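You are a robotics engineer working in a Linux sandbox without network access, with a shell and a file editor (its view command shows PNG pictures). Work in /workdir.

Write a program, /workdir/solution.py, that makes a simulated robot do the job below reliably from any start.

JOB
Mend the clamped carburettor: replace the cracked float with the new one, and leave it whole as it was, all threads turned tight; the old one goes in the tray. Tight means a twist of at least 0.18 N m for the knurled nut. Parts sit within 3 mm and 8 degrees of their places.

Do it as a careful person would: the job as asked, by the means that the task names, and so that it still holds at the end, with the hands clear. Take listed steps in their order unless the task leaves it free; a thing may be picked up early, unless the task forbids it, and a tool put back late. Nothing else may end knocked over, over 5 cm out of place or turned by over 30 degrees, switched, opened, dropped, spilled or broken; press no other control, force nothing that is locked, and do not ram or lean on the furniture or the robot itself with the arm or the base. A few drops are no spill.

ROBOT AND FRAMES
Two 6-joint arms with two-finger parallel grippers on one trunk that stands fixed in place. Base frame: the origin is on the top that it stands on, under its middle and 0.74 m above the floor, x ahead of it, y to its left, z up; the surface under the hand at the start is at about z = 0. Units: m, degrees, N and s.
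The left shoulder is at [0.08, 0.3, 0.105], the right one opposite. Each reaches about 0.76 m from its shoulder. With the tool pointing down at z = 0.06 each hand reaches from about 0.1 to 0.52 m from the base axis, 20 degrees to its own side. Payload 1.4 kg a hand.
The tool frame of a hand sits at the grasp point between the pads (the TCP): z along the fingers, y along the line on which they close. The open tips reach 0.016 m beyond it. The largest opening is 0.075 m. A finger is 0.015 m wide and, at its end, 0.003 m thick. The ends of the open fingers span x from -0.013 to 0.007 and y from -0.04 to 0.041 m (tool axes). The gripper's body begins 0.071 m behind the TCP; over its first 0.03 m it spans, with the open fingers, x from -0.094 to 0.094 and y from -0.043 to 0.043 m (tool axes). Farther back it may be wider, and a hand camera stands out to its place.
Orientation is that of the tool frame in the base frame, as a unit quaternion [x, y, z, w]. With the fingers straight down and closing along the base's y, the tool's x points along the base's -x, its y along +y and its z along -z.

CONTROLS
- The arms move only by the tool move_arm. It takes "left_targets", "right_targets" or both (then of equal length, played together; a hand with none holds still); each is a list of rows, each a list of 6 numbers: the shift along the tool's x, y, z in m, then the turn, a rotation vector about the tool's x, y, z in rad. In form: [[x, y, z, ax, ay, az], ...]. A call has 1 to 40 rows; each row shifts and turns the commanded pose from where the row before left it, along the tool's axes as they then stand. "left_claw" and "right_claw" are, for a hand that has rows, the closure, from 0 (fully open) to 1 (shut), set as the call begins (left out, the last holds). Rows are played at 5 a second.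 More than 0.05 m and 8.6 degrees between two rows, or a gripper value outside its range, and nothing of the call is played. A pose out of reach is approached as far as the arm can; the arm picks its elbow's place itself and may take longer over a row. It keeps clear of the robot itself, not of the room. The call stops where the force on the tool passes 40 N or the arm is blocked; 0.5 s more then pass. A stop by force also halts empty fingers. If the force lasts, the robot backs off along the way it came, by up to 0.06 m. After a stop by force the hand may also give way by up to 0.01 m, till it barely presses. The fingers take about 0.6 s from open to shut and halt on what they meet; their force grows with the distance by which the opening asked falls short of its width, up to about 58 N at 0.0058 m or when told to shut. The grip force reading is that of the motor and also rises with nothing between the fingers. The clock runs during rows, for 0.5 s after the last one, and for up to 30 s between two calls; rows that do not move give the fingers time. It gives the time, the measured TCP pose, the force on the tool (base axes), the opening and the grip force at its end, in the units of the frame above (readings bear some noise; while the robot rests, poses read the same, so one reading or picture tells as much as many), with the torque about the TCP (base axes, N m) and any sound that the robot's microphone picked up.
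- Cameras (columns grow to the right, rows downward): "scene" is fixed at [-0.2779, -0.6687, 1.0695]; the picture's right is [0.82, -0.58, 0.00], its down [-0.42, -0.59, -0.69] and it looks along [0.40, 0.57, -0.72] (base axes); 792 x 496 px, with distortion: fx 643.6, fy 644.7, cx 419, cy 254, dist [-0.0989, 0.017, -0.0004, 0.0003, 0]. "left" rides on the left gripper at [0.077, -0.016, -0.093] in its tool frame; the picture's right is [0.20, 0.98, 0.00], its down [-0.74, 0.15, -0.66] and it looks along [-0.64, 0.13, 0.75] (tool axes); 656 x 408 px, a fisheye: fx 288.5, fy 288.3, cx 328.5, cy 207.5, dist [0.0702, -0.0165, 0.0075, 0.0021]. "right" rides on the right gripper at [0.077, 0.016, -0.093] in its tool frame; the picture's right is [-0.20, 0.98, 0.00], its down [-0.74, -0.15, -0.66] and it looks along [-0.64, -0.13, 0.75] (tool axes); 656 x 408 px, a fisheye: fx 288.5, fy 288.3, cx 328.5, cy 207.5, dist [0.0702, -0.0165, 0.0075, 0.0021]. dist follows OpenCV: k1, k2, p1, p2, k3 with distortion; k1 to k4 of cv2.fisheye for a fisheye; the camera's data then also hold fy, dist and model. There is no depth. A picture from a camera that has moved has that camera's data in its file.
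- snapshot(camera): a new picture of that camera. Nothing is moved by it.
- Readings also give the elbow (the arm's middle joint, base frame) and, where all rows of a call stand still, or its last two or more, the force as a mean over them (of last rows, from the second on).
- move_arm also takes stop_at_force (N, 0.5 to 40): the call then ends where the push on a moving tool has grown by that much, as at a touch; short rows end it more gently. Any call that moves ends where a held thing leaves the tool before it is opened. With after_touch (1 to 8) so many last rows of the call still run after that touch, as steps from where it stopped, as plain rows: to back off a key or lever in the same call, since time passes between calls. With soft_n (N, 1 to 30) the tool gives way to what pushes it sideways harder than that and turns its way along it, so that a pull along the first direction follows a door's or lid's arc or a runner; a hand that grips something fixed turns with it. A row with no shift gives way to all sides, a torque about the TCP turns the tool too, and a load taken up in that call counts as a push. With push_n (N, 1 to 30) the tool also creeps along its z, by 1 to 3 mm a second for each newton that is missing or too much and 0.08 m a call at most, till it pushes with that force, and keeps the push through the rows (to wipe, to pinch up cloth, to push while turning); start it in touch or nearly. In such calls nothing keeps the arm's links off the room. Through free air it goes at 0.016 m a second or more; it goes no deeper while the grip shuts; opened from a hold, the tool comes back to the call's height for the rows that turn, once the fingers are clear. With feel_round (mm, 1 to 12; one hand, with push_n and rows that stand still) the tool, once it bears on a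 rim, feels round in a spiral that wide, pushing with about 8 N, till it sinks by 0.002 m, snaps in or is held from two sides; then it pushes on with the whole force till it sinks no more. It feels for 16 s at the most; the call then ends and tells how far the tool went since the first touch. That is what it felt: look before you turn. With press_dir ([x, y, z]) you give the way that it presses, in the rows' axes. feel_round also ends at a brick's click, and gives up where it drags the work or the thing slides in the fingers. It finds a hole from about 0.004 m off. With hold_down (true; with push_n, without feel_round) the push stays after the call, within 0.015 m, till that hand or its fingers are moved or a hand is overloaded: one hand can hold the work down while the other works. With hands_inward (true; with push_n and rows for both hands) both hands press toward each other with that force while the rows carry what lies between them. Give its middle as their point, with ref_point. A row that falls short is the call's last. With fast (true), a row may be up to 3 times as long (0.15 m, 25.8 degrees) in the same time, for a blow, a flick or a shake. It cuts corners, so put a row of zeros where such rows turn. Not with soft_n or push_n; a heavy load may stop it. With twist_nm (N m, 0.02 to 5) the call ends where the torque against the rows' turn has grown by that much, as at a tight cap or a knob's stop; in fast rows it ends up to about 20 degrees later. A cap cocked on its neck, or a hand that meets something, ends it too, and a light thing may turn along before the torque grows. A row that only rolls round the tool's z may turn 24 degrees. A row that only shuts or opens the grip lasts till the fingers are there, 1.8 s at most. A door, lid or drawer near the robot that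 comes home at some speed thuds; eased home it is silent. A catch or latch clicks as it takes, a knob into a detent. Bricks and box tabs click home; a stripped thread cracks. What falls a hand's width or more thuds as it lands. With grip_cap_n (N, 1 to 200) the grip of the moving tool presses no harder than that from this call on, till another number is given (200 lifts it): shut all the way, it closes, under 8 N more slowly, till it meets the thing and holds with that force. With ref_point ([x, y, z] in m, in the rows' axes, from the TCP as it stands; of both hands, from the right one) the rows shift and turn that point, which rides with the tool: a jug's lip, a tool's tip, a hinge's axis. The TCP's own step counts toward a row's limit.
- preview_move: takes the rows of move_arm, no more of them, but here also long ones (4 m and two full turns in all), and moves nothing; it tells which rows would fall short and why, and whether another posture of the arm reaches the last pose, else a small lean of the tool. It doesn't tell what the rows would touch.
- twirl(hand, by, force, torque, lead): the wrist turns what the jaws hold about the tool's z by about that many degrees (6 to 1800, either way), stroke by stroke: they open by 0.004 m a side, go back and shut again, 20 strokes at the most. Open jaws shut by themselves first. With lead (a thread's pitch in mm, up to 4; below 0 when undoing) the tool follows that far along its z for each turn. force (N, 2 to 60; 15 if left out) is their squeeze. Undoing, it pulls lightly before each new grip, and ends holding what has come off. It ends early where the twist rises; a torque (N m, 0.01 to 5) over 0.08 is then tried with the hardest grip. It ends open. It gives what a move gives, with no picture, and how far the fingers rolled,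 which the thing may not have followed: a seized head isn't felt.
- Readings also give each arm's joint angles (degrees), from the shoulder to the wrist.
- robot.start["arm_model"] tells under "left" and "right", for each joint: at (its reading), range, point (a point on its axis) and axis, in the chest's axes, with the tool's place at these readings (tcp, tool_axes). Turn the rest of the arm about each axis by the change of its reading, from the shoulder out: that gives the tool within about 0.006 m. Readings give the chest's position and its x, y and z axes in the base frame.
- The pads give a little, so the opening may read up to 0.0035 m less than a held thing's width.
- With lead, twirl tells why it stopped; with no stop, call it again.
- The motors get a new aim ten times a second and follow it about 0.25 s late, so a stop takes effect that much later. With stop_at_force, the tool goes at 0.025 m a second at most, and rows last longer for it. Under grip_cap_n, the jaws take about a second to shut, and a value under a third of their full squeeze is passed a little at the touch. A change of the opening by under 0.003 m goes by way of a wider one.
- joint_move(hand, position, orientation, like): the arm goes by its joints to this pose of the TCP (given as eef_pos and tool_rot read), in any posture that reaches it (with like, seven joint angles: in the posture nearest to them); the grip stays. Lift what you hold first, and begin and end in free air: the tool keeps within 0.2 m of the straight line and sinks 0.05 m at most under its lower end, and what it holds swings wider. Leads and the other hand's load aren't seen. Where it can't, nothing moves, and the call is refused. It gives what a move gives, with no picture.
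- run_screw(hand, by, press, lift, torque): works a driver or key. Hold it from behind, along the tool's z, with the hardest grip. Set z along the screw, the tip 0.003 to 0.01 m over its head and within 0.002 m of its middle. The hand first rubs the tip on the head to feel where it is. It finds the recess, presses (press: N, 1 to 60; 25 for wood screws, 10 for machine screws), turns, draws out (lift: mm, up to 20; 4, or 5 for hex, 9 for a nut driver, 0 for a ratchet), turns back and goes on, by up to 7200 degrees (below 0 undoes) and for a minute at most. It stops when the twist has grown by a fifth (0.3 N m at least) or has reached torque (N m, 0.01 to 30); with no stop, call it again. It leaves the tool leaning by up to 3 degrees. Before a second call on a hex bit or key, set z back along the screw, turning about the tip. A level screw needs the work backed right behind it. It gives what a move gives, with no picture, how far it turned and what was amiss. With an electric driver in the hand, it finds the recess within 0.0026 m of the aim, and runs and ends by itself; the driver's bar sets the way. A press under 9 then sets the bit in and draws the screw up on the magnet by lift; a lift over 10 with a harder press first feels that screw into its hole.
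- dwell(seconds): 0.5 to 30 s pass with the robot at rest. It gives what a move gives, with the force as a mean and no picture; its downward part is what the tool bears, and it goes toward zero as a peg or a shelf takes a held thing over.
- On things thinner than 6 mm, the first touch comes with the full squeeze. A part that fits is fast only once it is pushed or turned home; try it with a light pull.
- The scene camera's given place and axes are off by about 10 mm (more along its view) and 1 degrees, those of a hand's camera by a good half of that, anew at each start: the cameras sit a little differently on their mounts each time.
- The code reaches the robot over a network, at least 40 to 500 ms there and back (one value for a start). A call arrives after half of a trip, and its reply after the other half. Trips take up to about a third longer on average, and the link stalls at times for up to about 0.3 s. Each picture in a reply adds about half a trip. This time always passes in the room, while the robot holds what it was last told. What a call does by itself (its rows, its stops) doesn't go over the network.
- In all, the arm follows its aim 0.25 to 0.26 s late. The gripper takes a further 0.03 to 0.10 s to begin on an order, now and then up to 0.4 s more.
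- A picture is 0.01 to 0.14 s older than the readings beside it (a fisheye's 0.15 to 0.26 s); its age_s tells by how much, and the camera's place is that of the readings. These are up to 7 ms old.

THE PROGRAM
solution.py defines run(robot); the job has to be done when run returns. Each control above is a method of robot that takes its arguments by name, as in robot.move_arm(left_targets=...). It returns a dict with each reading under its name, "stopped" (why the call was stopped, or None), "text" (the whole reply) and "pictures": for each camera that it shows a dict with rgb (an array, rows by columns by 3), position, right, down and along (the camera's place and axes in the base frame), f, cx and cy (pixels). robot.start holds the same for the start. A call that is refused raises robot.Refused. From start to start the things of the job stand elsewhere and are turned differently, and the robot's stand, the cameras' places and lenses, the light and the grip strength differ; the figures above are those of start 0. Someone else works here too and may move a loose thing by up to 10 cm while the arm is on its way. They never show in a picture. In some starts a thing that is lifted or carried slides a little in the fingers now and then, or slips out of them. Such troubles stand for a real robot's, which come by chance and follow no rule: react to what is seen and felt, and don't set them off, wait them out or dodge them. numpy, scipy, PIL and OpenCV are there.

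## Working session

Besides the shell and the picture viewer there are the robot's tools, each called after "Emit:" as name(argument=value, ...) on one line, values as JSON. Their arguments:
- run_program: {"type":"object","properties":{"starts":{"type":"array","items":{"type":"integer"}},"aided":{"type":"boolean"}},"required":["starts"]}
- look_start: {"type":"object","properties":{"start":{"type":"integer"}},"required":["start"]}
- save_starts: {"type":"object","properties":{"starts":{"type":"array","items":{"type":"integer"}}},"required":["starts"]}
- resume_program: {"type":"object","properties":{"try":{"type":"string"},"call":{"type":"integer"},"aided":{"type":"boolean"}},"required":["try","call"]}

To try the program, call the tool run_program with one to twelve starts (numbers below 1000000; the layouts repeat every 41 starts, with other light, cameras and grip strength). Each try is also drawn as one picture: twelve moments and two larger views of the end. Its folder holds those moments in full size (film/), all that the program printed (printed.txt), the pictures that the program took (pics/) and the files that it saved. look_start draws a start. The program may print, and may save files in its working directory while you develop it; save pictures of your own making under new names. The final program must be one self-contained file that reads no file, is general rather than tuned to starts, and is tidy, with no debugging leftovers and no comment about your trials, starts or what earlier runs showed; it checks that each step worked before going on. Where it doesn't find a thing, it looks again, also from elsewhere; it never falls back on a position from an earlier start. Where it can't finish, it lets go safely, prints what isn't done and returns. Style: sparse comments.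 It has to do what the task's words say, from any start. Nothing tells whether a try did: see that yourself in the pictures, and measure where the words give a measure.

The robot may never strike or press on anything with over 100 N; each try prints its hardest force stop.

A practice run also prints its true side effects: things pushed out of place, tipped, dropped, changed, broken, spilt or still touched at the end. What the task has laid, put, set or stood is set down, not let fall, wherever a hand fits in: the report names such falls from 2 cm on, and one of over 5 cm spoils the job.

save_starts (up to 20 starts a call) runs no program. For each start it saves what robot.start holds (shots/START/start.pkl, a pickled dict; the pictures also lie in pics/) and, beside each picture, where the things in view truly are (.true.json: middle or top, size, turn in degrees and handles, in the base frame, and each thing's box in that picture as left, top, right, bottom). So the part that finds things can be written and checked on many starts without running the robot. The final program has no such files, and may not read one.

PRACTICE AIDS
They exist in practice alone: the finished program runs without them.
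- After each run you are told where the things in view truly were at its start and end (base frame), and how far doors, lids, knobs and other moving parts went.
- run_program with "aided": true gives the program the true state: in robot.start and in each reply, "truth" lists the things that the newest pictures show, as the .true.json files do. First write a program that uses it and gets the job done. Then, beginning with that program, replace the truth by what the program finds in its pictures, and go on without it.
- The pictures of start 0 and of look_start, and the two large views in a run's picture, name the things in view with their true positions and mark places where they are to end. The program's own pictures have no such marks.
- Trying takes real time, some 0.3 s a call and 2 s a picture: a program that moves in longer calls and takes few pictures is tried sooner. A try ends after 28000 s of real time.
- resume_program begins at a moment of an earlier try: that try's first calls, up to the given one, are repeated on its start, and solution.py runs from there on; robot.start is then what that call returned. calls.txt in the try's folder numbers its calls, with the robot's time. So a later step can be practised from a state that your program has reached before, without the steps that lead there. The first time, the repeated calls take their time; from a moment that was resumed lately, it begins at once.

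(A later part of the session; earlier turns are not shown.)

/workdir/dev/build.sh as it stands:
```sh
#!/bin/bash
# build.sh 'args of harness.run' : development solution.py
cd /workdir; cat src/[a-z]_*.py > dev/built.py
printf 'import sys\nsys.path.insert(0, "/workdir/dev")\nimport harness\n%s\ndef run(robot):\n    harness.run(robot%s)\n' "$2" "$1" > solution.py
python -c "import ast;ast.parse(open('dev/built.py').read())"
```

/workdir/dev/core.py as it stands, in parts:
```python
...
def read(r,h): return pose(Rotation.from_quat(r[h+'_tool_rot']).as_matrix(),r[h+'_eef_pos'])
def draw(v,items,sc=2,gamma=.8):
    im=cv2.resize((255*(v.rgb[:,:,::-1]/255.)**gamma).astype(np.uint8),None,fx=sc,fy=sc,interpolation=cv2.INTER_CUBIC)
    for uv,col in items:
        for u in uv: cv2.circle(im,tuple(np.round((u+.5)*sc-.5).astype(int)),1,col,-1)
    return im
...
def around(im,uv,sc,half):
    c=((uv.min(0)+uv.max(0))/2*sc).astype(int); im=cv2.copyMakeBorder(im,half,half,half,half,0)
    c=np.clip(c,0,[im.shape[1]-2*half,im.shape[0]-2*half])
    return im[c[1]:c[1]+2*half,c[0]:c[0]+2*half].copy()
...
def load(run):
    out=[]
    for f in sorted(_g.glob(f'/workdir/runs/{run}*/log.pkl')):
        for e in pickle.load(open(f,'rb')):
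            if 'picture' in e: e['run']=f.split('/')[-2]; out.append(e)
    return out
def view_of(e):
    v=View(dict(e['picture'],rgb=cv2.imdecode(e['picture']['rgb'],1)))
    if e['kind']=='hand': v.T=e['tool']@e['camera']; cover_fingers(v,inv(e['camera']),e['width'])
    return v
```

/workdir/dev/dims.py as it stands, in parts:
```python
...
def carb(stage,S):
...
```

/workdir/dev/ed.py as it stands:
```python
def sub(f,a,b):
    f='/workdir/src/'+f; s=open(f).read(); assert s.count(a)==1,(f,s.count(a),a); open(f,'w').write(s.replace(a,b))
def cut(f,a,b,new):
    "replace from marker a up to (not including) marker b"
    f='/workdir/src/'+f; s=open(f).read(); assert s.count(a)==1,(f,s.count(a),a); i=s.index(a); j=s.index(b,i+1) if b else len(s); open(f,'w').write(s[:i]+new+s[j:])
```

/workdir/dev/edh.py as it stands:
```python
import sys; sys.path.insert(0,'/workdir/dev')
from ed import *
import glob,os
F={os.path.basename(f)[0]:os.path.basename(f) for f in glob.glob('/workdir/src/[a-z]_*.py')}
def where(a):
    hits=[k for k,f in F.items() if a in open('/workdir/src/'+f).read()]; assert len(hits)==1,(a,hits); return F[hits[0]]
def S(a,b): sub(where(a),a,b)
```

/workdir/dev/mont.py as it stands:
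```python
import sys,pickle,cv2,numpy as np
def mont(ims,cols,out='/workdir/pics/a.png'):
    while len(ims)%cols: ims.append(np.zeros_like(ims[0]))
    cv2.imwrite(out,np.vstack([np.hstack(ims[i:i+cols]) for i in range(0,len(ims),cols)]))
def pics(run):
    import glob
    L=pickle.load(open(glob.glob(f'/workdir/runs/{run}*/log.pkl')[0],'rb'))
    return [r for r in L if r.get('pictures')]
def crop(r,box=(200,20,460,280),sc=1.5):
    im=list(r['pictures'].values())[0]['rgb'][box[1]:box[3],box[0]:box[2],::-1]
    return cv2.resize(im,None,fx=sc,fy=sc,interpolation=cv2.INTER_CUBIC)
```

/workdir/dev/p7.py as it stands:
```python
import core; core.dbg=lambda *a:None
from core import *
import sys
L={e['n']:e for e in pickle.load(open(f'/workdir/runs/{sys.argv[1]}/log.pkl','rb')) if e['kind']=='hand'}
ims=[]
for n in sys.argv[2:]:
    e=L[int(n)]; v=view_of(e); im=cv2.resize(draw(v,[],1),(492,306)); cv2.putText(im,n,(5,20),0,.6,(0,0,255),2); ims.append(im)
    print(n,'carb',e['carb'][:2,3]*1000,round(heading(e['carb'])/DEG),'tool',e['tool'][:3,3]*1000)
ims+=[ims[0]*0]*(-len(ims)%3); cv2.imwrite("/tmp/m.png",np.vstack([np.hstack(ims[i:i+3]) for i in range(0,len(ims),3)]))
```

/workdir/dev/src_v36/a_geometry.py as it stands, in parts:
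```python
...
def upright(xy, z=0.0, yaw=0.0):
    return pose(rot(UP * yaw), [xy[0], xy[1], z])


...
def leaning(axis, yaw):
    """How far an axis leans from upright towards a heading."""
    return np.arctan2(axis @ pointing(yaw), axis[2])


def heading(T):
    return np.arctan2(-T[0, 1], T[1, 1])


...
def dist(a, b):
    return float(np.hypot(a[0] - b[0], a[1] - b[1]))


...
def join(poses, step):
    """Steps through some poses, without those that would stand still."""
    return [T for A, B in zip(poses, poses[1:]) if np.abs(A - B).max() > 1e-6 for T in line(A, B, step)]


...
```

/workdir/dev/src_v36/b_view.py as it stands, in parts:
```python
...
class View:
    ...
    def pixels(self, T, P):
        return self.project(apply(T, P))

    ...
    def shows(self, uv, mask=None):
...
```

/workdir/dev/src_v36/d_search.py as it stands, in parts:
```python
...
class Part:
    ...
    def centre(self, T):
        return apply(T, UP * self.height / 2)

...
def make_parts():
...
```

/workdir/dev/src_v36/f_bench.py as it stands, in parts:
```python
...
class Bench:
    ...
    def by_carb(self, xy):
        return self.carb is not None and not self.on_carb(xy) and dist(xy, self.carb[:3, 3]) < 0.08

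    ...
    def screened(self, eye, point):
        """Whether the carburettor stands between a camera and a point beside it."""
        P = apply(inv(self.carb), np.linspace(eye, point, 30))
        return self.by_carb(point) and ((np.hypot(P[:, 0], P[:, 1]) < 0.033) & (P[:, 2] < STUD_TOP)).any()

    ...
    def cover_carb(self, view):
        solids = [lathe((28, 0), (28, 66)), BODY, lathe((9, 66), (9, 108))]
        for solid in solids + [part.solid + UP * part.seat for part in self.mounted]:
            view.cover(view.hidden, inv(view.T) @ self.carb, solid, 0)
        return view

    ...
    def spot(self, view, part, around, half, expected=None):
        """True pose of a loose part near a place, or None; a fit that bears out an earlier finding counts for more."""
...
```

View /tmp/m.png

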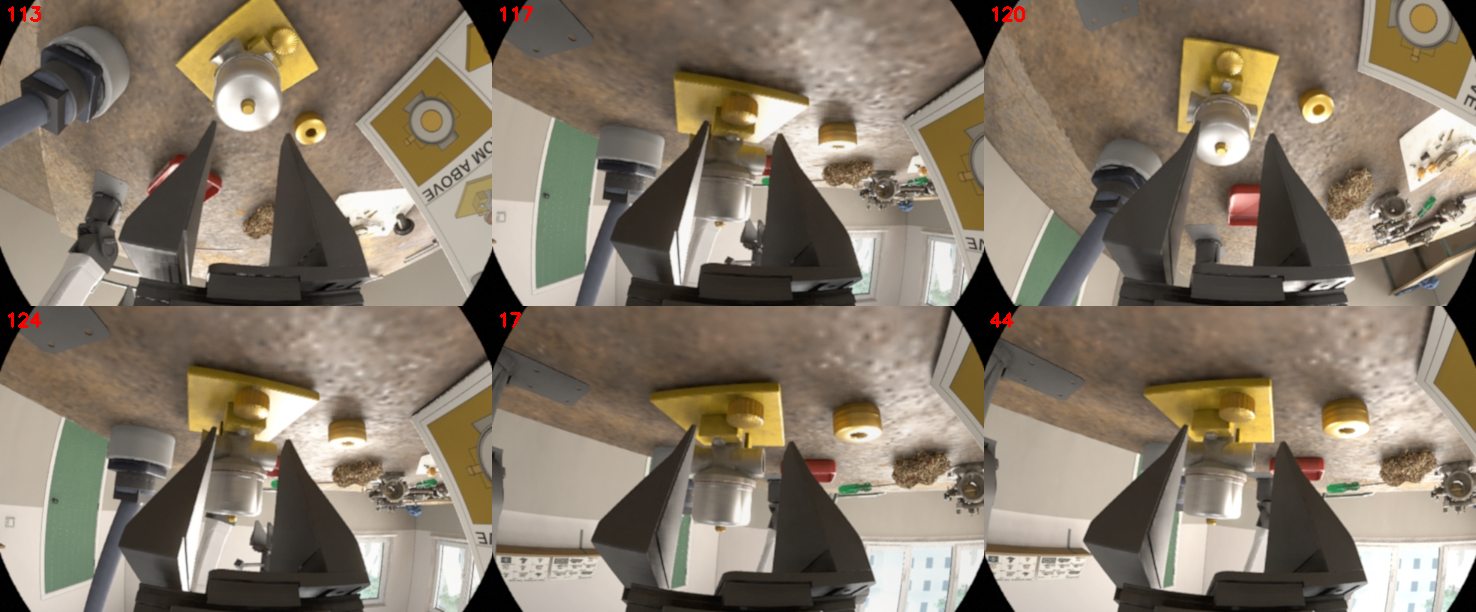

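```bash
cd /workdir; for n in 117 124 17; do grep -E "^\[$n " runs/050_start112/dbg.txt | grep -B1 -E ' spot nut' | grep -v '^--' | cut -c1-190 | paste - - | sed -E 's/\[[0-9]+ [0-9]+\] //g' | awk '{print $NF, $0}' | sort -k1 -g -r | head -4; grep -E "^\[$n " runs/050_start112/dbg.txt | grep -E 'truth|spotted'; done; cat dev/p5.py; cat src/e_arm.py | sed -n 1,230p
```

```text
0.17] spot nut 0.5 -0.02 [0.45 0.39] 87 [160.99 150.23  25.76] [ 0.43  0.9  -0.  ] -0.22	merit 0.265 [ 0.07 -0.32 -1.01 -0.07  0.    0.    0.17]
0.17] spot nut 0.5 -0.02 [0.28 0.56 0.39] 106 [163.56 154.46  27.69] [ 0.06 -1.   -0.01] -0.181	merit 0.27 [ 0.08 -0.32 -1.   -0.01 -0.    0.    0.17]
0.14] spot nut 0.5 -0.02 [0.59] 32 [163.07 140.94  18.47] [-0.99  0.15 -0.01] -0.384	merit 0.383 [ 0.19 -0.21 -1.08  0.07  0.2  -0.    0.14]
0.14] spot nut 0.5 -0.02 [0.59 0.   0.  ] 22 [160.47 107.06   7.26] [ 0.  0. -1.] 0.0	merit 0.407 [ 0.2  -0.21 -1.09  0.15  0.3   0.    0.14]
[117 495]   truth new[274, 69, 0] float[162, 93, 66] knurl[177, 136, 10] tray[182, -131, 0]
[117 495] spotted nut 0.53 False
0.401 merit 0.76 [ 0.05 -0.05 -1.13  0.2  -0.55  0.    0.18]	spot nut 0.5 -0.2 [1. 1.] 47 [164.72 138.33  19.87] [-0.05  0.99 -0.13] 0.401
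0.19] spot nut 0.5 -0.1 [1. 1.] 47 [164.71 134.54  17.68] [ 0.01  1.   -0.  ] 0.419	merit 0.654 [ 0.05 -0.05 -1.14  0.22 -0.55 -0.    0.19]
0.19] spot nut 0.5 -0.1 [1. 0. 0.] 21 [163.34 126.49  10.99] [ 0. -0. -1.] 0.0	merit 0.627 [ 0.04 -0.04 -1.15  0.23 -0.55 -0.    0.19]
0.19] spot nut 0.5 -0.1 [0.75 0.76] 45 [163.86 144.02  20.33] [-0.67  0.75  0.01] 0.333	merit 0.635 [ 0.07 -0.09 -1.1   0.09 -0.38  0.    0.19]
[124 510]   truth new[274, 69, 0] float[162, 93, 66] knurl[177, 136, 10] tray[182, -131, 0]
[124 510] spotted nut 0.53 False
0.498 merit 0.791 [ 0.17 -0.14 -1.05  0.01 -0.52  0.    0.18]	spot nut 0.31 -0.157 [0.94 1.  ] 39 [182.98 123.47  18.75] [ 0.09 -0.02  1.  ] 0.498
0.486 merit 0.775 [ 0.17 -0.14 -1.05 -0.01 -0.51  0.    0.19]	spot nut 0.31 -0.157 [0.94 1.  ] 39 [185.4  128.21  22.09] [0.14 0.1  0.99] 0.486
0.483 merit 0.773 [ 0.17 -0.14 -1.05 -0.01 -0.51  0.    0.19]	spot nut 0.31 -0.157 [0.94 1.  ] 39 [185.59 128.52  22.47] [0.15 0.14 0.98] 0.483
0.456 merit 0.765 [ 0.17 -0.14 -1.05  0.01 -0.52  0.    0.2 ]	spot nut 0.31 -0.157 [0.94 0.   1.  ] 40 [184.71 126.53  23.05] [-0.15 -0.15 -0.98] 0.456
[17 238]   truth new[274, 69, 0] float[162, 93, 66] knurl[200, 127, 10] tray[182, -131, 0]
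[17 238] spotted nut 0.53 False
import core; core.dbg=lambda *a:None
from core import *
import sys,time; core.HUEW=float(sys.argv[1])
from p2 import D,vw
class B_(Bench):
    def __init__(s): s.arms=[]; s.leaflet=s.tray=None
pos,neg=pickle.load(open('plate2.pkl','rb'))
last=[]
core.dbg=lambda *a: last.append(a[2]) if a[0]=='spotted' else None
r=[]
for d in D:
    b=B_(); b.parts=make_parts(); b.mounted=[b.parts[2],b.parts[1]]; b.carb=d['carb']; p=b.parts[0]; p.fallen=True
    b.parts[3].place=np.array((0.274,0.069) if '112' in d['run'] else (.185,.211))
    v=b.cover_carb(vw(d)); T=b.spot(v,p,d['carb'][:2,3],.13)
    r.append('%s:%d '%(d['run'][-3:],d['n'])+('none' if T is None else 'm%.2f err%d up%.1f'%(last[-1],dist(p.centre(T),d['nut'])*1000,T[2,2])))
print(' | '.join(r))
r=[]
for e in neg[int(sys.argv[2])::int(sys.argv[3])]:
    b=B_(); b.parts=make_parts(); P={p.name:p for p in b.parts}; b.mounted=[P[n] for n in e['mounted']]; b.carb=e['carb']; b.leaflet=e['leaflet']
    for p in (P['nut'],P['new float']):
        p.fallen=True; p.leniency=.07
        T=b.spot(b.cover_carb(view_of(e)),p,b.carb[:2,3],.06); p.fallen=False
        if T is not None:
            near=min(((dist(np.array(t['centre']),p.centre(T)),t['name']) for t in e['truth'] if 'centre' in t))
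            r.append('%s:%d %s m%.2f %s %d %s'%(e['run'],e['n'],p.name,last[-1],np.round(apply(inv(b.carb),p.centre(T))*1000),near[0]*1000,near[1]))
print('\n'.join(r))


# ---------------------------------------------------------------- arms

JOINTS = [0, 1, 3, 4, 5, 6]
# How far each joint lags, going forward and going back; the shoulder lags more the farther it leans out.
FRICTION = np.radians([[0.55, 0.96, 0.95, 1.45, 1.4, 1.4], [0.68, 1.3, 1.3, 1.5, 1.4, 1.4]])
BURDEN = np.array([0, 0.85, 0, 0, 0, 0])


class Chain:
    """Kinematics of one arm, from the robot's own model."""

    def __init__(self, start, side):
        model = start['arm_model'][side]
        chest = pose(np.array(start['chest axes']).T, start['chest position'])
        self.zero = np.radians(model['at'])[JOINTS]
        self.low, self.high = np.radians(np.add(model['range'], [2.5, -2.5]))[JOINTS].T
        self.points = apply(chest, model['point'])[JOINTS]
        self.axes = unit(np.array(model['axis'])[JOINTS] @ chest[:3, :3].T)
        self.tool = chest @ pose(Rotation.from_matrix(np.array(model['tool_axes']).T).as_matrix(), model['tcp'])
        self.base = self.points[0, :2]

    def links(self, q):
        T = [np.eye(4)]
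        for axis, point, angle in zip(self.axes, self.points, q - self.zero):
            R = rot(axis * angle)
            T.append(T[-1] @ pose(R, point - R @ point))
        return np.array(T)

    def forward(self, q):
        return self.links(q)[-1] @ self.tool

    def solve(self, T, q, offsets=0.0, limited=True):
        """Joint readings for a tool pose; at a joint's limit the tool leans rather than miss the point."""
        weight = np.array([1, 1, 1, 0.01, 0.01, 0.01])
        low, high = (self.low, self.high) if limited else (-np.inf, np.inf)
        for _ in range(25):
            L = self.links(q + offsets)
            F = L[-1] @ self.tool
            axes = np.einsum('kij,kj->ki', L[:6, :3, :3], self.axes)
            points = np.einsum('kij,kj->ki', L[:6, :3, :3], self.points) + L[:6, :3, 3]
            J = np.c_[np.cross(axes, F[:3, 3] - points), axes] * weight
            error = np.r_[T[:3, 3] - F[:3, 3], rotvec(T[:3, :3] @ F[:3, :3].T)] * weight
            step = np.linalg.solve(J @ J.T + 1e-9 * np.eye(6), J @ error)
            J[((q >= high) & (step > 0)) | ((q <= low) & (step < 0))] = 0
            step = np.linalg.solve(J @ J.T + 1e-9 * np.eye(6), J @ error)
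            size = np.abs(step).max()
            q = np.clip(q + step * min(1, 0.4 / (size + 1e-12)), low, high)
            if size < 2e-4:
                break
        return q

    def bearing(self, xy):
        return np.arctan2(xy[1] - self.base[1], xy[0] - self.base[0])

    def posture(self, T, offsets=0.0):
        """Like solve, but from scratch."""
        q, bearing = self.zero.copy(), self.bearing(T[:3, 3])
        swing = bearing - self.bearing(self.tool[:3, 3])
        q[0] += swing * self.axes[0, 2]
        q[5] += wrap(heading(T) - heading(self.tool) - swing) * self.axes[5, 2]
        return self.solve(T, np.clip(q, self.low, self.high), offsets)


class Arm:
    """One arm with its camera. Poses are true ones: the joint readings plus their offsets."""

    def __init__(self, robot, side):
        self.robot, self.side = robot, side
        self.chain = Chain(robot.start, side)
        self.offsets, self.floor = np.zeros(6), 0.0
        self.friction = FRICTION.copy()
        self.load = self.grip = self.dropped = self.sighting = None
        self.snags, self.bars = [], []
        self.astray = self.closed = self.short = False
        self.note(robot.start)
        self.command = self.reported
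        self.camera = self.find_camera(View(robot.start['pictures'][side]))

    def note(self, reply):
        side = self.side
        self.reported = pose(Rotation.from_quat(reply[side + '_tool_rot']).as_matrix(), reply[side + '_eef_pos'])
        self.q = self.chain.solve(self.reported, np.radians(reply[side + '_joint angles'])[JOINTS], limited=False)
        self.width = reply[side + '_width']
        self.force, self.torque = np.array(reply[side + '_ft_force']), np.array(reply[side + '_wrist_torque'])

    @property
    def tool(self):
        return self.chain.forward(self.q + self.offsets)

    @property
    def carried(self):
        return self.tool @ self.grip

    @property
    def pitch(self):
        """How far the load leans away from the camera when the fingers point straight down."""
        return 0 if endwise(self.grip) else wrap(np.arctan2(-self.grip[0, 2], -self.grip[2, 2]) - 30 * DEG) + 30 * DEG

    def hold(self, part, where):
        """Note a load that lay at a true pose as the fingers closed; they centre it and set it square to the pads."""
        seen = inv(self.tool) @ where
        x, y, z = seen[:3, 2]
        R = rot([-np.sign(y) * np.pi / 2, 0, 0] if endwise(seen) else [0, np.arctan2(x, z), 0])
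        self.load, self.grip = part, pose(R, part.centre(seen) * [1, 0, 1] - R[:, 2] * part.height / 2)
        part.place, part.duds, part.leniency = None, [], 0.0

    def find_camera(self, view):
        """The camera's place on the hand, from where it sees the open fingers."""
        nominal = inv(view.T) @ self.reported
        model = gripper_model(OPEN, 1 if self.side == 'left' else -1)
        P, normal = (np.vstack(a) for a in list(zip(*model(view, nominal)))[:2])
        shifts = (np.indices((15, 15, 15)).reshape(3, -1, 1).T.swapaxes(0, 1) - 7) * 2 * MM
        uv = view.pixels(nominal, P + shifts)
        score = np.clip(view.contrast('dark', uv - 3 * normal, uv + 3 * normal), -10, 15).mean(1)
        guess = nominal @ pose(None, shifts[score.argmax(), 0])
        fit = Fit(view, model, guess, [6 * MM] * 3 + [0.7 * DEG] * 3, reaches=(8, 8, 6, 4, 3, 2, 2))
        dbg('camera', self.side, fit.support, difference(nominal, fit.T) * 1000)
        return inv(fit.T)

    def offsets_for(self, carb):
        """Joint offsets with which the last sighting of the carburettor fits this pose of it."""
        q, tool = self.sighting
        return self.chain.solve(carb @ tool, q, limited=False) - q

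    def register(self, T):
        """Note that the camera sees the carburettor at this pose."""
        self.sighting = self.q, inv(self.camera @ T)

    def look(self):
        view = View(self.robot.snapshot(camera=self.side)['pictures'][self.side])
        view.T = self.tool @ self.camera
        cover_fingers(view, inv(self.camera), self.width)
        dbg_view(self, view)
        return view

    def lean(self, T):
        """How far the tool would fall short of a pose, as an angle."""
        F = self.chain.forward(self.chain.posture(T, self.offsets) + self.offsets)
        return angle(F[:3, 2], T[:3, 2]) + np.linalg.norm(F[:3, 3] - T[:3, 3]) / 0.1

    def barred(self, xy):
        """How often the hand has found no way to a part at this place."""
        return sum(dist(xy, place) < 0.025 for place in self.bars)

    def reaches(self, poses):
        """Whether the robot itself finds nothing of its own in the way through some true poses."""
        q, path = self.q, [self.command]
        for T in poses[::-1 - len(poses) // 40][::-1]:
            q = self.chain.solve(T, q, self.offsets)
            path.append(self.chain.forward(q))
        rows = [difference(A, B).tolist() for A, B in zip(path, path[1:])]
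        return not rows or not any('short' in key for key in self.robot.preview_move(**{self.side + '_targets': rows}))

    def play(self, path, opening=None, **options):
        """Command reported poses as they are. False if the robot ended the move early."""
        rows, whole, stopped = [], True, ''
        for T in path:
            only_rolls = np.abs(difference(self.command, T)[:5]).max() < 1e-9
            for step in line(self.command, T, 0.045, (20.1 if only_rolls else 8.4) * DEG):
                rows.append(difference(self.command, step).round(8).tolist())
                self.command = step
        if opening is not None:
            options[self.side + '_claw'] = float(np.clip(1 - opening / OPEN, 0, 1))
            self.closed = opening == 0
        while rows and whole:
            reply = self.robot.move_arm(**{self.side + '_targets': rows[:40]}, **options)
            self.note(reply)
            rows, stopped = rows[40:], reply['stopped'] or ''
            self.short = any('reach' in key for key in reply)
            whole = not stopped and not self.short
        if not whole:
            self.command, self.astray = self.reported, True
        if self.load and (self.width < self.load.girth(self.grip) - 6 * MM or 'left the tool' in stopped):
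            self.dropped, self.load = self.load, None
            self.dropped.lose(self.tool[:3, 3])
            raise Setback(f'the {self.dropped.name} slipped from the fingers')
        return whole

    def roll(self, turn, **options):
        """Turn about the tool's own axis; clockwise from above counts positive."""
        return self.play([rolled(self.command, turn * share) for share in (0.5, 1, 1, 1)], **options)

    def follow(self, poses, free=True, **options):
        """Pass through true poses, with each joint's command led by its friction."""
        Q, led, way = [self.q], [], np.zeros(6)
        for T in poses or [self.tool]:
            Q.append(self.chain.solve(T, Q[-1], self.offsets))
            way = np.clip(way + (Q[-1] - Q[-2]) / (0.12 * DEG), -1, 1)
            lead = way * (1 + BURDEN * np.sin(Q[-1]))
            led.append(Q[-1] + np.where(way > 0, *self.friction) * lead)
        whole = self.play([self.chain.forward(q) for q in (*led, led[-1], Q[-1])], **options)
        dbg_follow(self, Q, led, free and whole)
        if self.short or free and not whole:
            self.snags += poses[-1:]
        if free and not whole:
            raise Blocked('the arm was held up')
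        if free and np.abs(self.q - Q[-1]).max() > 2.8 * DEG:
            self.astray = True
        elif free:
            for j in np.flatnonzero(np.abs(way) == 1):
                friction = self.friction[int(way[j] < 0)]
                friction[j] += 0.27 * (np.clip((led[-1][j] - self.q[j]) / lead[j], 0.1 * DEG, 2.3 * DEG) - friction[j])
        return whole

    def glide(self, T, step=6 * MM, **options):
        return self.follow(line(self.tool, T, step), **options)

    def relax(self, **options):
        """Stop pressing on whatever the tool touches."""
        self.play([self.reported], **options)

    def resume(self):
        """Tie the commanded pose to a known one again where it is in doubt; only in free air."""
        if self.astray:
            T = self.reported
            self.note(self.robot.joint_move(hand=self.side, position=T[:3, 3].tolist(),
                                            orientation=Rotation.from_matrix(T[:3, :3]).as_quat().tolist()))
            self.command, self.astray = T, False

    def shut(self, width, squeeze):
        """Close the fingers, and tell whether they met something of that width."""
        self.play([self.command], opening=0, grip_cap_n=squeeze)
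        dbg('shut', width, self.width)
        return -4 * MM < self.width - width < 2.5 * MM

    def release(self, opening=None):
        self.load = None
        self.play([self.command], opening=opening or max(self.width, 0.025) + 16 * MM)
```

```bash
cd /workdir/dev; cat > p9.py <<'E'
import core; core.dbg=lambda *a:None
from core import *
import sys
class B_(Bench):
    def __init__(s): s.arms=[]; s.leaflet=s.tray=None
L=[e for r in sys.argv[1].split(',') for e in load(r) if e['kind']=='hand' and e['half']==0.03 and e['part']=='nut' and dist(e['around'],e['carb'][:2,3])<.08]
last=[]; mer=[]
def d(*a):
    if a[0]=='spotted': last.append(a[2])
    if a[0]=='merit': mer.append((a[1]-np.maximum(a[2],0).sum(),a[1],a[2]))
core.dbg=d
for e in L:
    out=[]
    tr={t['name']:t for t in e['truth'] or []}
    for mask in (1,0):
        b=B_(); b.parts=make_parts(); P={p.name:p for p in b.parts}; b.mounted=[P[n] for n in e['mounted']]; b.carb=e['carb']; p=P['nut']; p.fallen=True
        v=view_of(e); exp=upright(e['around'],.01); mer.clear()
        if mask: b.cover_carb(v)
        T=b.spot(v,p,e['around'],.03,exp)
        m=max(mer,key=lambda m:m[0])
        out.append(('none' if T is None else 'm%.2f %s up%.2f'%(last[-1],np.round((p.centre(T)-[*e['around'],0])*1000),T[2,2]))+' (%.2f %s)'%(m[1],np.round(np.maximum(m[2],0),2)))
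    print(e['run'][:3],e['n'],'tilt %.0f'%(leaning(-e['tool'][:3,2],heading(e['tool']))/-DEG),' || '.join(out),flush=True)
E
timeout 500 python p9.py 050,049,048
```

```text
050 17 tilt 38 none (0.78 [0.17 0.   0.   0.   0.   0.   0.18]) || m0.67 [-2. -1. 18.] up1.00 (0.61 [0.08 0.   0.   0.   0.   0.   0.  ])
050 44 tilt 37 m0.54 [19.  7. 25.] up0.02 (0.68 [0.   0.   0.   0.   0.1  0.   0.08]) || m0.67 [-4. -3. 18.] up1.00 (0.63 [0.09 0.   0.   0.   0.   0.   0.  ])
050 48 tilt -1 m0.73 [-20. -14.  20.] up1.00 (0.60 [0.   0.   0.   0.   0.   0.   0.01]) || m0.73 [-20. -14.  20.] up1.00 (0.60 [0. 0. 0. 0. 0. 0. 0.])
050 52 tilt -20 m0.70 [ 2. -0. 23.] up1.00 (0.70 [0.   0.   0.   0.   0.   0.   0.04]) || m0.68 [ 3.  1. 18.] up1.00 (0.66 [0. 0. 0. 0. 0. 0. 0.])
050 59 tilt 37 none (0.78 [0.17 0.   0.   0.   0.   0.   0.19]) || m0.67 [-5. -5. 17.] up1.00 (0.60 [0.08 0.   0.   0.   0.   0.   0.  ])
050 63 tilt -20 m0.70 [ 2. -7. 23.] up1.00 (0.68 [0.   0.   0.   0.   0.   0.   0.04]) || m0.68 [ 2. -7. 23.] up1.00 (0.64 [0. 0. 0. 0. 0. 0. 0.])
050 117 tilt 37 none (0.34 [0.   0.   0.   0.   0.   0.   0.18]) || m0.72 [-1.  5. 20.] up1.00 (0.59 [0.01 0.   0.   0.   0.   0.   0.  ])
050 124 tilt 37 none (0.60 [0.02 0.   0.   0.   0.   0.   0.13]) || m0.72 [ 0.  3. 21.] up1.00 (0.61 [0.02 0.   0.   0.   0.   0.   0.  ])
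050 131 tilt 38 none (0.51 [0.   0.   0.   0.   0.   0.   0.15]) || m0.73 [-1. -3. 19.] up1.00 (0.64 [0.01 0.   0.   0.   0.   0.   0.  ])
050 230 tilt 37 none (0.62 [0.01 0.   0.   0.   0.   0.   0.17]) || m0.76 [-1.  3. 21.] up1.00 (0.61 [0.01 0.   0.   0.   0.   0.   0.  ])
050 263 tilt 37 none (0.48 [0.   0.   0.   0.   0.   0.   0.16]) || m0.71 [-1.  2. 21.] up1.00 (0.64 [0. 0. 0. 0. 0. 0. 0.])
050 366 tilt 37 none (0.79 [0.06 0.   0.   0.15 0.   0.   0.16]) || m0.74 [-1.  2. 21.] up1.00 (0.62 [0.01 0.   0.   0.   0.   0.   0.  ])
050 373 tilt 37 none (0.73 [0.06 0.   0.   0.05 0.   0.   0.16]) || m0.76 [ 0.  3. 21.] up1.00 (0.61 [0. 0. 0. 0. 0. 0. 0.])
050 386 tilt 37 none (0.72 [0.15 0.   0.   0.07 0.   0.   0.17]) || m0.71 [-1. -4. 19.] up1.00 (0.61 [0.05 0.   0.   0.   0.   0.   0.  ])
050 390 tilt -38 m0.74 [  5. -16.  23.] up1.00 (0.75 [0.   0.   0.   0.   0.   0.   0.09]) || m0.79 [  4. -17.  21.] up1.00 (0.64 [0. 0. 0. 0. 0. 0. 0.])
050 394 tilt 19 none (0.80 [0.3  0.   0.   0.01 0.   0.   0.16]) || m0.80 [-3.  4. 20.] up1.00 (0.66 [0. 0. 0. 0. 0. 0. 0.])
049 17 tilt 38 none (0.68 [0.  0.  0.  0.  0.1 0.  0.1]) || m0.64 [-2. -2. 18.] up1.00 (0.60 [0.05 0.   0.   0.   0.   0.   0.  ])Traceback (most recent call last):
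  File "/workdir/dev/p9.py", line 20, in <module>
    m=max(mer,key=lambda m:m[0])
ValueError: max() iterable argument is empty
```

```bash
cd /workdir/dev; sed -i 's/m=max(mer,key=lambda m:m\[0\])/m=max(mer or [(0,0,0)],key=lambda m:m[0])/' p9.py; timeout 500 python p9.py 049,048 | cut -c1-170
python - <<'E'
exec(open('/workdir/dev/edh.py').read())
S("if half > 0.05 or self.by_carb(around):","if half > 0.05 or self.screened(view.T[:3, 3], [*around, part.height]):")
E
grep -n "self.screened" ../src/*.py
```

```text
049 17 tilt 38 none (0.68 [0.  0.  0.  0.  0.1 0.  0.1]) || m0.64 [-2. -2. 18.] up1.00 (0.60 [0.05 0.   0.   0.   0.   0.   0.  ])
049 22 tilt 0 none (0.00 0) || m0.70 [-24.   3.  28.] up0.91 (0.76 [0. 0. 0. 0. 0. 0. 0.])
049 26 tilt 37 m0.57 [ 27. -15.  12.] up1.00 (0.75 [0.  0.  0.  0.  0.  0.  0.1]) || m0.58 [26. -6. 16.] up1.00 (0.60 [0. 0. 0. 0. 0. 0. 0.])
049 34 tilt 38 none (0.71 [0.   0.   0.   0.   0.1  0.   0.09]) || m0.61 [-4. -4. 18.] up1.00 (0.60 [0.07 0.   0.   0.   0.   0.   0.  ])
049 39 tilt 0 none (0.00 0) || m0.81 [-18.  12.  24.] up1.00 (0.77 [0. 0. 0. 0. 0. 0. 0.])
../src/f_bench.py:377:            if half > 0.05 or self.screened(view.T[:3, 3], [*around, part.height]):
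../src/g_job.py:107:            cost += 10 * self.screened((backed(goal, 0.045) @ arm.camera)[:3, 3], part.centre(where))
```

```bash
cd /workdir; grep -E '####|>>>|plan|spotted' runs/049_start112/dbg.txt | cut -c1-160 | head -24; cd dev; timeout 100 python p7.py 049_start112 17 22 26 34 39 >/dev/null
```

```text
[13 226] spotted nut 0.667 [184.7  129.95  14.83]
[14 226] plan nut -128.754 38.0 [0. 0. 1.]
[17 239] spotted nut 0.637 [183.36 128.83  20.3 ]
[18 239] plan nut 50.775 0.0 [0.01 0.   1.  ]
[22 255] spotted nut 0.664 [158.79 136.58  19.25]
[23 255] plan nut -103.857 38.0 [ 0.   -0.01  1.  ]
[26 268] spotted nut 0.583 [184.47 131.25  14.39]
[27 268] >>> Trying again: it is not clear how the nut lies.
[30 277] spotted nut 0.747 [187.07 131.75  16.12]
[31 277] plan nut -127.943 38.0 [-0. -0.  1.]
[34 287] spotted nut 0.615 [182.6  127.63  18.64]
[35 287] plan nut 50.416 0.0 [0.02 0.01 1.  ]
[39 302] spotted nut 0.807 [164.72 139.82  23.57]
[43 313] >>> Traceback (most recent call last):
```

View /tmp/m.png

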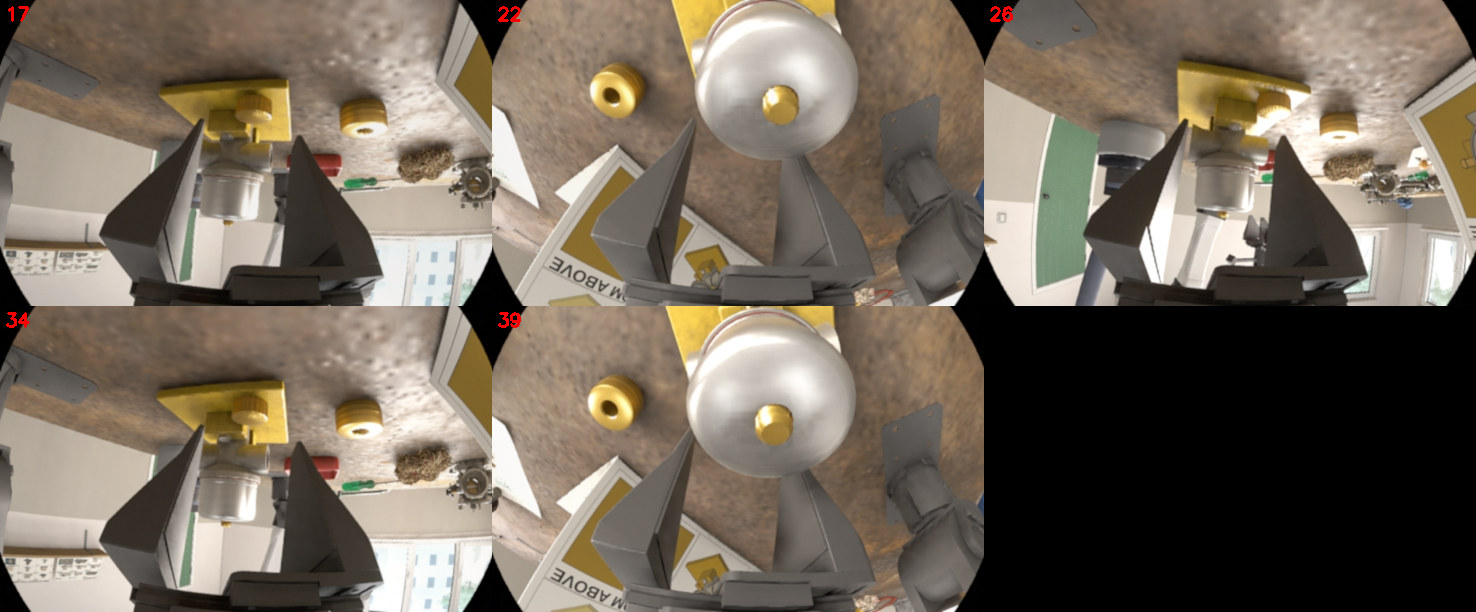

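```bash
cd /workdir/dev; python - <<'E'
exec(open('/workdir/dev/edh.py').read())
S("""            if half > 0.05 or self.screened(view.T[:3, 3], [*around, part.height]):
""","""            eye = view.T[:3, 3]
            if half > 0.05 or self.by_carb(around) and dist(eye, self.carb[:3, 3]) < dist(eye, around):
""")
E
cd ..; dev/build.sh ", again=(112,1,['cracked float','cup'],{'nut':((0.163,0.093),True),'new float':((0.274,0.069),False)}), stop=2, extra=harness.plate(('nut','nut+','new float'))" 'harness.QUIET=True'; cat solution.py
```

```text
import sys
sys.path.insert(0, "/workdir/dev")
import harness
harness.QUIET=True
def run(robot):
    harness.run(robot, again=(112,1,['cracked float','cup'],{'nut':((0.163,0.093),True),'new float':((0.274,0.069),False)}), stop=2, extra=harness.plate(('nut','nut+','new float')))
```

Emit:
resume_program(try="047_start112", call=84, aided=true)

```text
start 112: the program ran to its end; ended at 3157 s after 925 calls; force stops 0; side effects: none; picture: runs/051_start112/film.png
truly, at the start (base frame, m): clamped carburettor middle [0.163, 0.093, 0.053], turned -109.0 degrees; new float middle [0.274, 0.069, 0.011], turned -179.0 degrees; float cup middle [0.163, 0.093, 0.083], turned -109.0 degrees; knurled nut middle [0.163, 0.093, 0.107], turned -109.0 degrees; scrap top [0.182, -0.131, 0.004], turned -102.0 degrees; idle screw middle [0.483, -0.252, 0.079], turned to 180.0 degrees (shut 0.0, open 540.0); choke knob middle [0.448, -0.218, 0.054], slid to 0.0 (shut 0.0, open 0.013); throttle lever middle [0.47, -0.243, 0.047], turned to -0.0 degrees (shut 0.0, open 75.0); carburettor leaflet middle [0.421, 0.321, 0.133], turned -89.0 degrees; stripped carburettor middle [0.493, -0.208, 0.046], turned -70.0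 degrees; oily cotton waste middle [0.367, -0.134, 0.016]; float pin middle [0.553, -0.324, 0.001], turned -37.0 degrees; jet needle middle [0.57, -0.289, 0.001], turned -44.0 degrees; big screwdriver middle [0.307, -0.361, 0.013], turned 33.0 degrees; fallen leaf middle [0.484, -0.452, 0.001], turned -120.0 degrees; float bowl middle [0.572, -0.396, 0.02], turned -48.0 degrees
truly, at the end (base frame, m): clamped carburettor middle [0.163, 0.093, 0.053], turned -109.0 degrees; new float middle [0.274, 0.069, 0.011], turned -179.0 degrees; float cup middle [0.162, 0.093, 0.083], turned -109.0 degrees; knurled nut middle [0.138, 0.324, 0.013], turned 35.0 degrees; scrap top [0.182, -0.131, 0.004], turned -102.0 degrees; tray middle [0.182, -0.131, 0.012], turned -102.0 degrees; sweet wrapper middle [0.233, 0.559, 0.0], its own corners [[0.211, 0.556, 0.0], [0.249, 0.545, 0.0], [0.255, 0.562, 0.0], [0.216, 0.574, 0.0]], 100% lying open; carburettor leaflet middle [0.421, 0.321, 0.133], turned -89.0 degrees; oily cotton waste middle [0.367, -0.134, 0.016]; big screwdriver middle [0.307, -0.361, 0.013], turned 33.0 degrees; choke knob middle [0.448, -0.218, 0.054], slid to 0.0 (shut 0.0, open 0.013)
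truly, parts that move: idle screw turns from 0 (shut) to 540 (open) degrees: 180 at the start, 180 to 180 on the way, 180 at the end; choke knob slides from 0 (shut) to 13 (open) mm: 0 at the start, 0 to 0 on the way, 0 at the end; throttle lever turns from 0 (shut) to 75 (open) degrees: -0 at the start, -0 to -0 on the way, -0 at the end
[925] GAVE UP the nut is nowhere to be seen
real 3024.5542216300964 robot 3156.2
```

```bash
cd /workdir; grep -E '####|>>>|plan|spotted|grasp |shut|park' runs/051_start112/dbg.txt | grep -v 'False$' | cut -c1-160 | head -110; grep -E 'truth' runs/051_start112/dbg.txt | sed -E 's/.*(knurl[^ ]* [^ ]* [^ ]*).*/\1/' | grep knurl | uniq -c | tail -20
```

```text
[13 226] spotted nut 0.66 [185.44 127.41  15.4 ]
[14 226] plan nut -128.997 38.0 [0. 0. 1.]
[17 238] spotted nut 0.655 [188.38 133.11  22.2 ]
[20 246] grasp nut miss [-1.23  0.9  -1.09] [ 0.5  0.8 -0.8]
[21 248] shut 0.025 0.025
[25 260] park nut [0.16 0.44] pitch 37.158
[27 267] >>> Trying again: the nut slipped from the fingers.
[170 698] spotted nut 0.505 [163.95 127.89  28.22]
[170 698] >>> Trying again: the nut was not seen where it had been.
[320 1182] spotted nut 0.551 [166.18 125.42  24.  ]
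[320 1182] >>> Trying again: the nut was not seen where it had been.
[475 1676] spotted nut 0.467 [171.31 125.19  18.4 ]
[475 1676] >>> Trying again: the nut was not seen where it had been.
[627 2172] spotted nut 0.514 [162.48 129.6   30.27]
[627 2172] >>> Trying again: the nut was not seen where it had been.
[771 2650] spotted nut 0.463 [176.46 117.91  10.11]
[771 2650] >>> Trying again: the nut was not seen where it had been.
[925 3156] >>> GAVE UP the nut is nowhere to be seen
      3 knurl[200, 127, 10]
      1 knurl[165, 446, 112]T36
    247 knurl[138, 324, 0]T90
```

```bash
cd /workdir; cat dev/vh.py; cd dev; cat > q1.py <<'E'
import core; core.dbg=lambda *a:None
from core import *
L=[e for e in pickle.load(open('/workdir/runs/051_start112/log.pkl','rb')) if e['kind']=='hand' and 27<e['n']<172]
pickle.dump(L,open('base112.pkl','wb'))
ims=[]
for e in L:
    v=view_of(e); P=np.array([.138-.010,.324+.002,.012]); uv=v.pixels(inv(v.T),P)
    if not v.shows(uv[None])[0]: continue
    im=around(draw(v,[],2),uv[None],2,100); cv2.putText(im,'%d %s'%(e['n'],e['side'][0]),(5,20),0,.6,(0,0,255),2); ims.append(im)
    print(e['n'],e['side'],e['tool'][:3,3].round(3),e['half'],end=' | ')
ims=ims[:21]; ims+=[ims[0]*0]*(-len(ims)%7); cv2.imwrite("/tmp/m.png",np.vstack([np.hstack(ims[i:i+7]) for i in range(0,len(ims),7)]))
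E
timeout 200 python q1.py
```

```text
import sys,cv2,numpy as np,glob,json,os
# vh.py run x y z from_call [maxdist] : crops round a true point in the hand pictures
d=glob.glob('runs/'+sys.argv[1])[0]; P=np.array(list(map(float,sys.argv[2:5]))); n0=int(sys.argv[5]); md=float(sys.argv[6]) if len(sys.argv)>6 else .3
row=[]
for f in sorted(glob.glob(d+'/pics/*.png')):
    n=int(os.path.basename(f)[:3])
    if 'scene' in f or n<n0: continue
    j=json.load(open(f[:-4]+'.json'))
    p=P-np.array(j['position'])
    if np.linalg.norm(p)>md: continue
    q=np.array([p@np.array(j[k]) for k in('right','down','along')])
    r=np.hypot(q[0],q[1]); th=np.arctan2(r,q[2])
    u,v=int(j['cx']+j['f']*th*q[0]/r),int(j['cy']+j['f']*th*q[1]/r)
    if not(0<u<656 and 0<v<408): continue
    im=cv2.copyMakeBorder(cv2.imread(f),70,70,70,70,0)
    c=cv2.resize(im[v:v+140,u:u+140],(240,240),interpolation=cv2.INTER_CUBIC); cv2.putText(c,os.path.basename(f)[:-4],(2,14),0,.5,(0,0,255),2); row.append(c)
print(len(row)); row=row[:15]
while len(row)%5: row.append(row[0]*0)
cv2.imwrite(sys.argv[7] if len(sys.argv)>7 else '/tmp/m.png',np.vstack([np.hstack(row[i:i+5]) for i in range(0,len(row),5)]))
45 left [0.13 0.07 0.15] 0.18 | 79 left [0.15 0.04 0.15] 0.18 | 117 left [0.13 0.07 0.15] 0.18 | 151 left [0.15 0.04 0.15] 0.18 | 
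```

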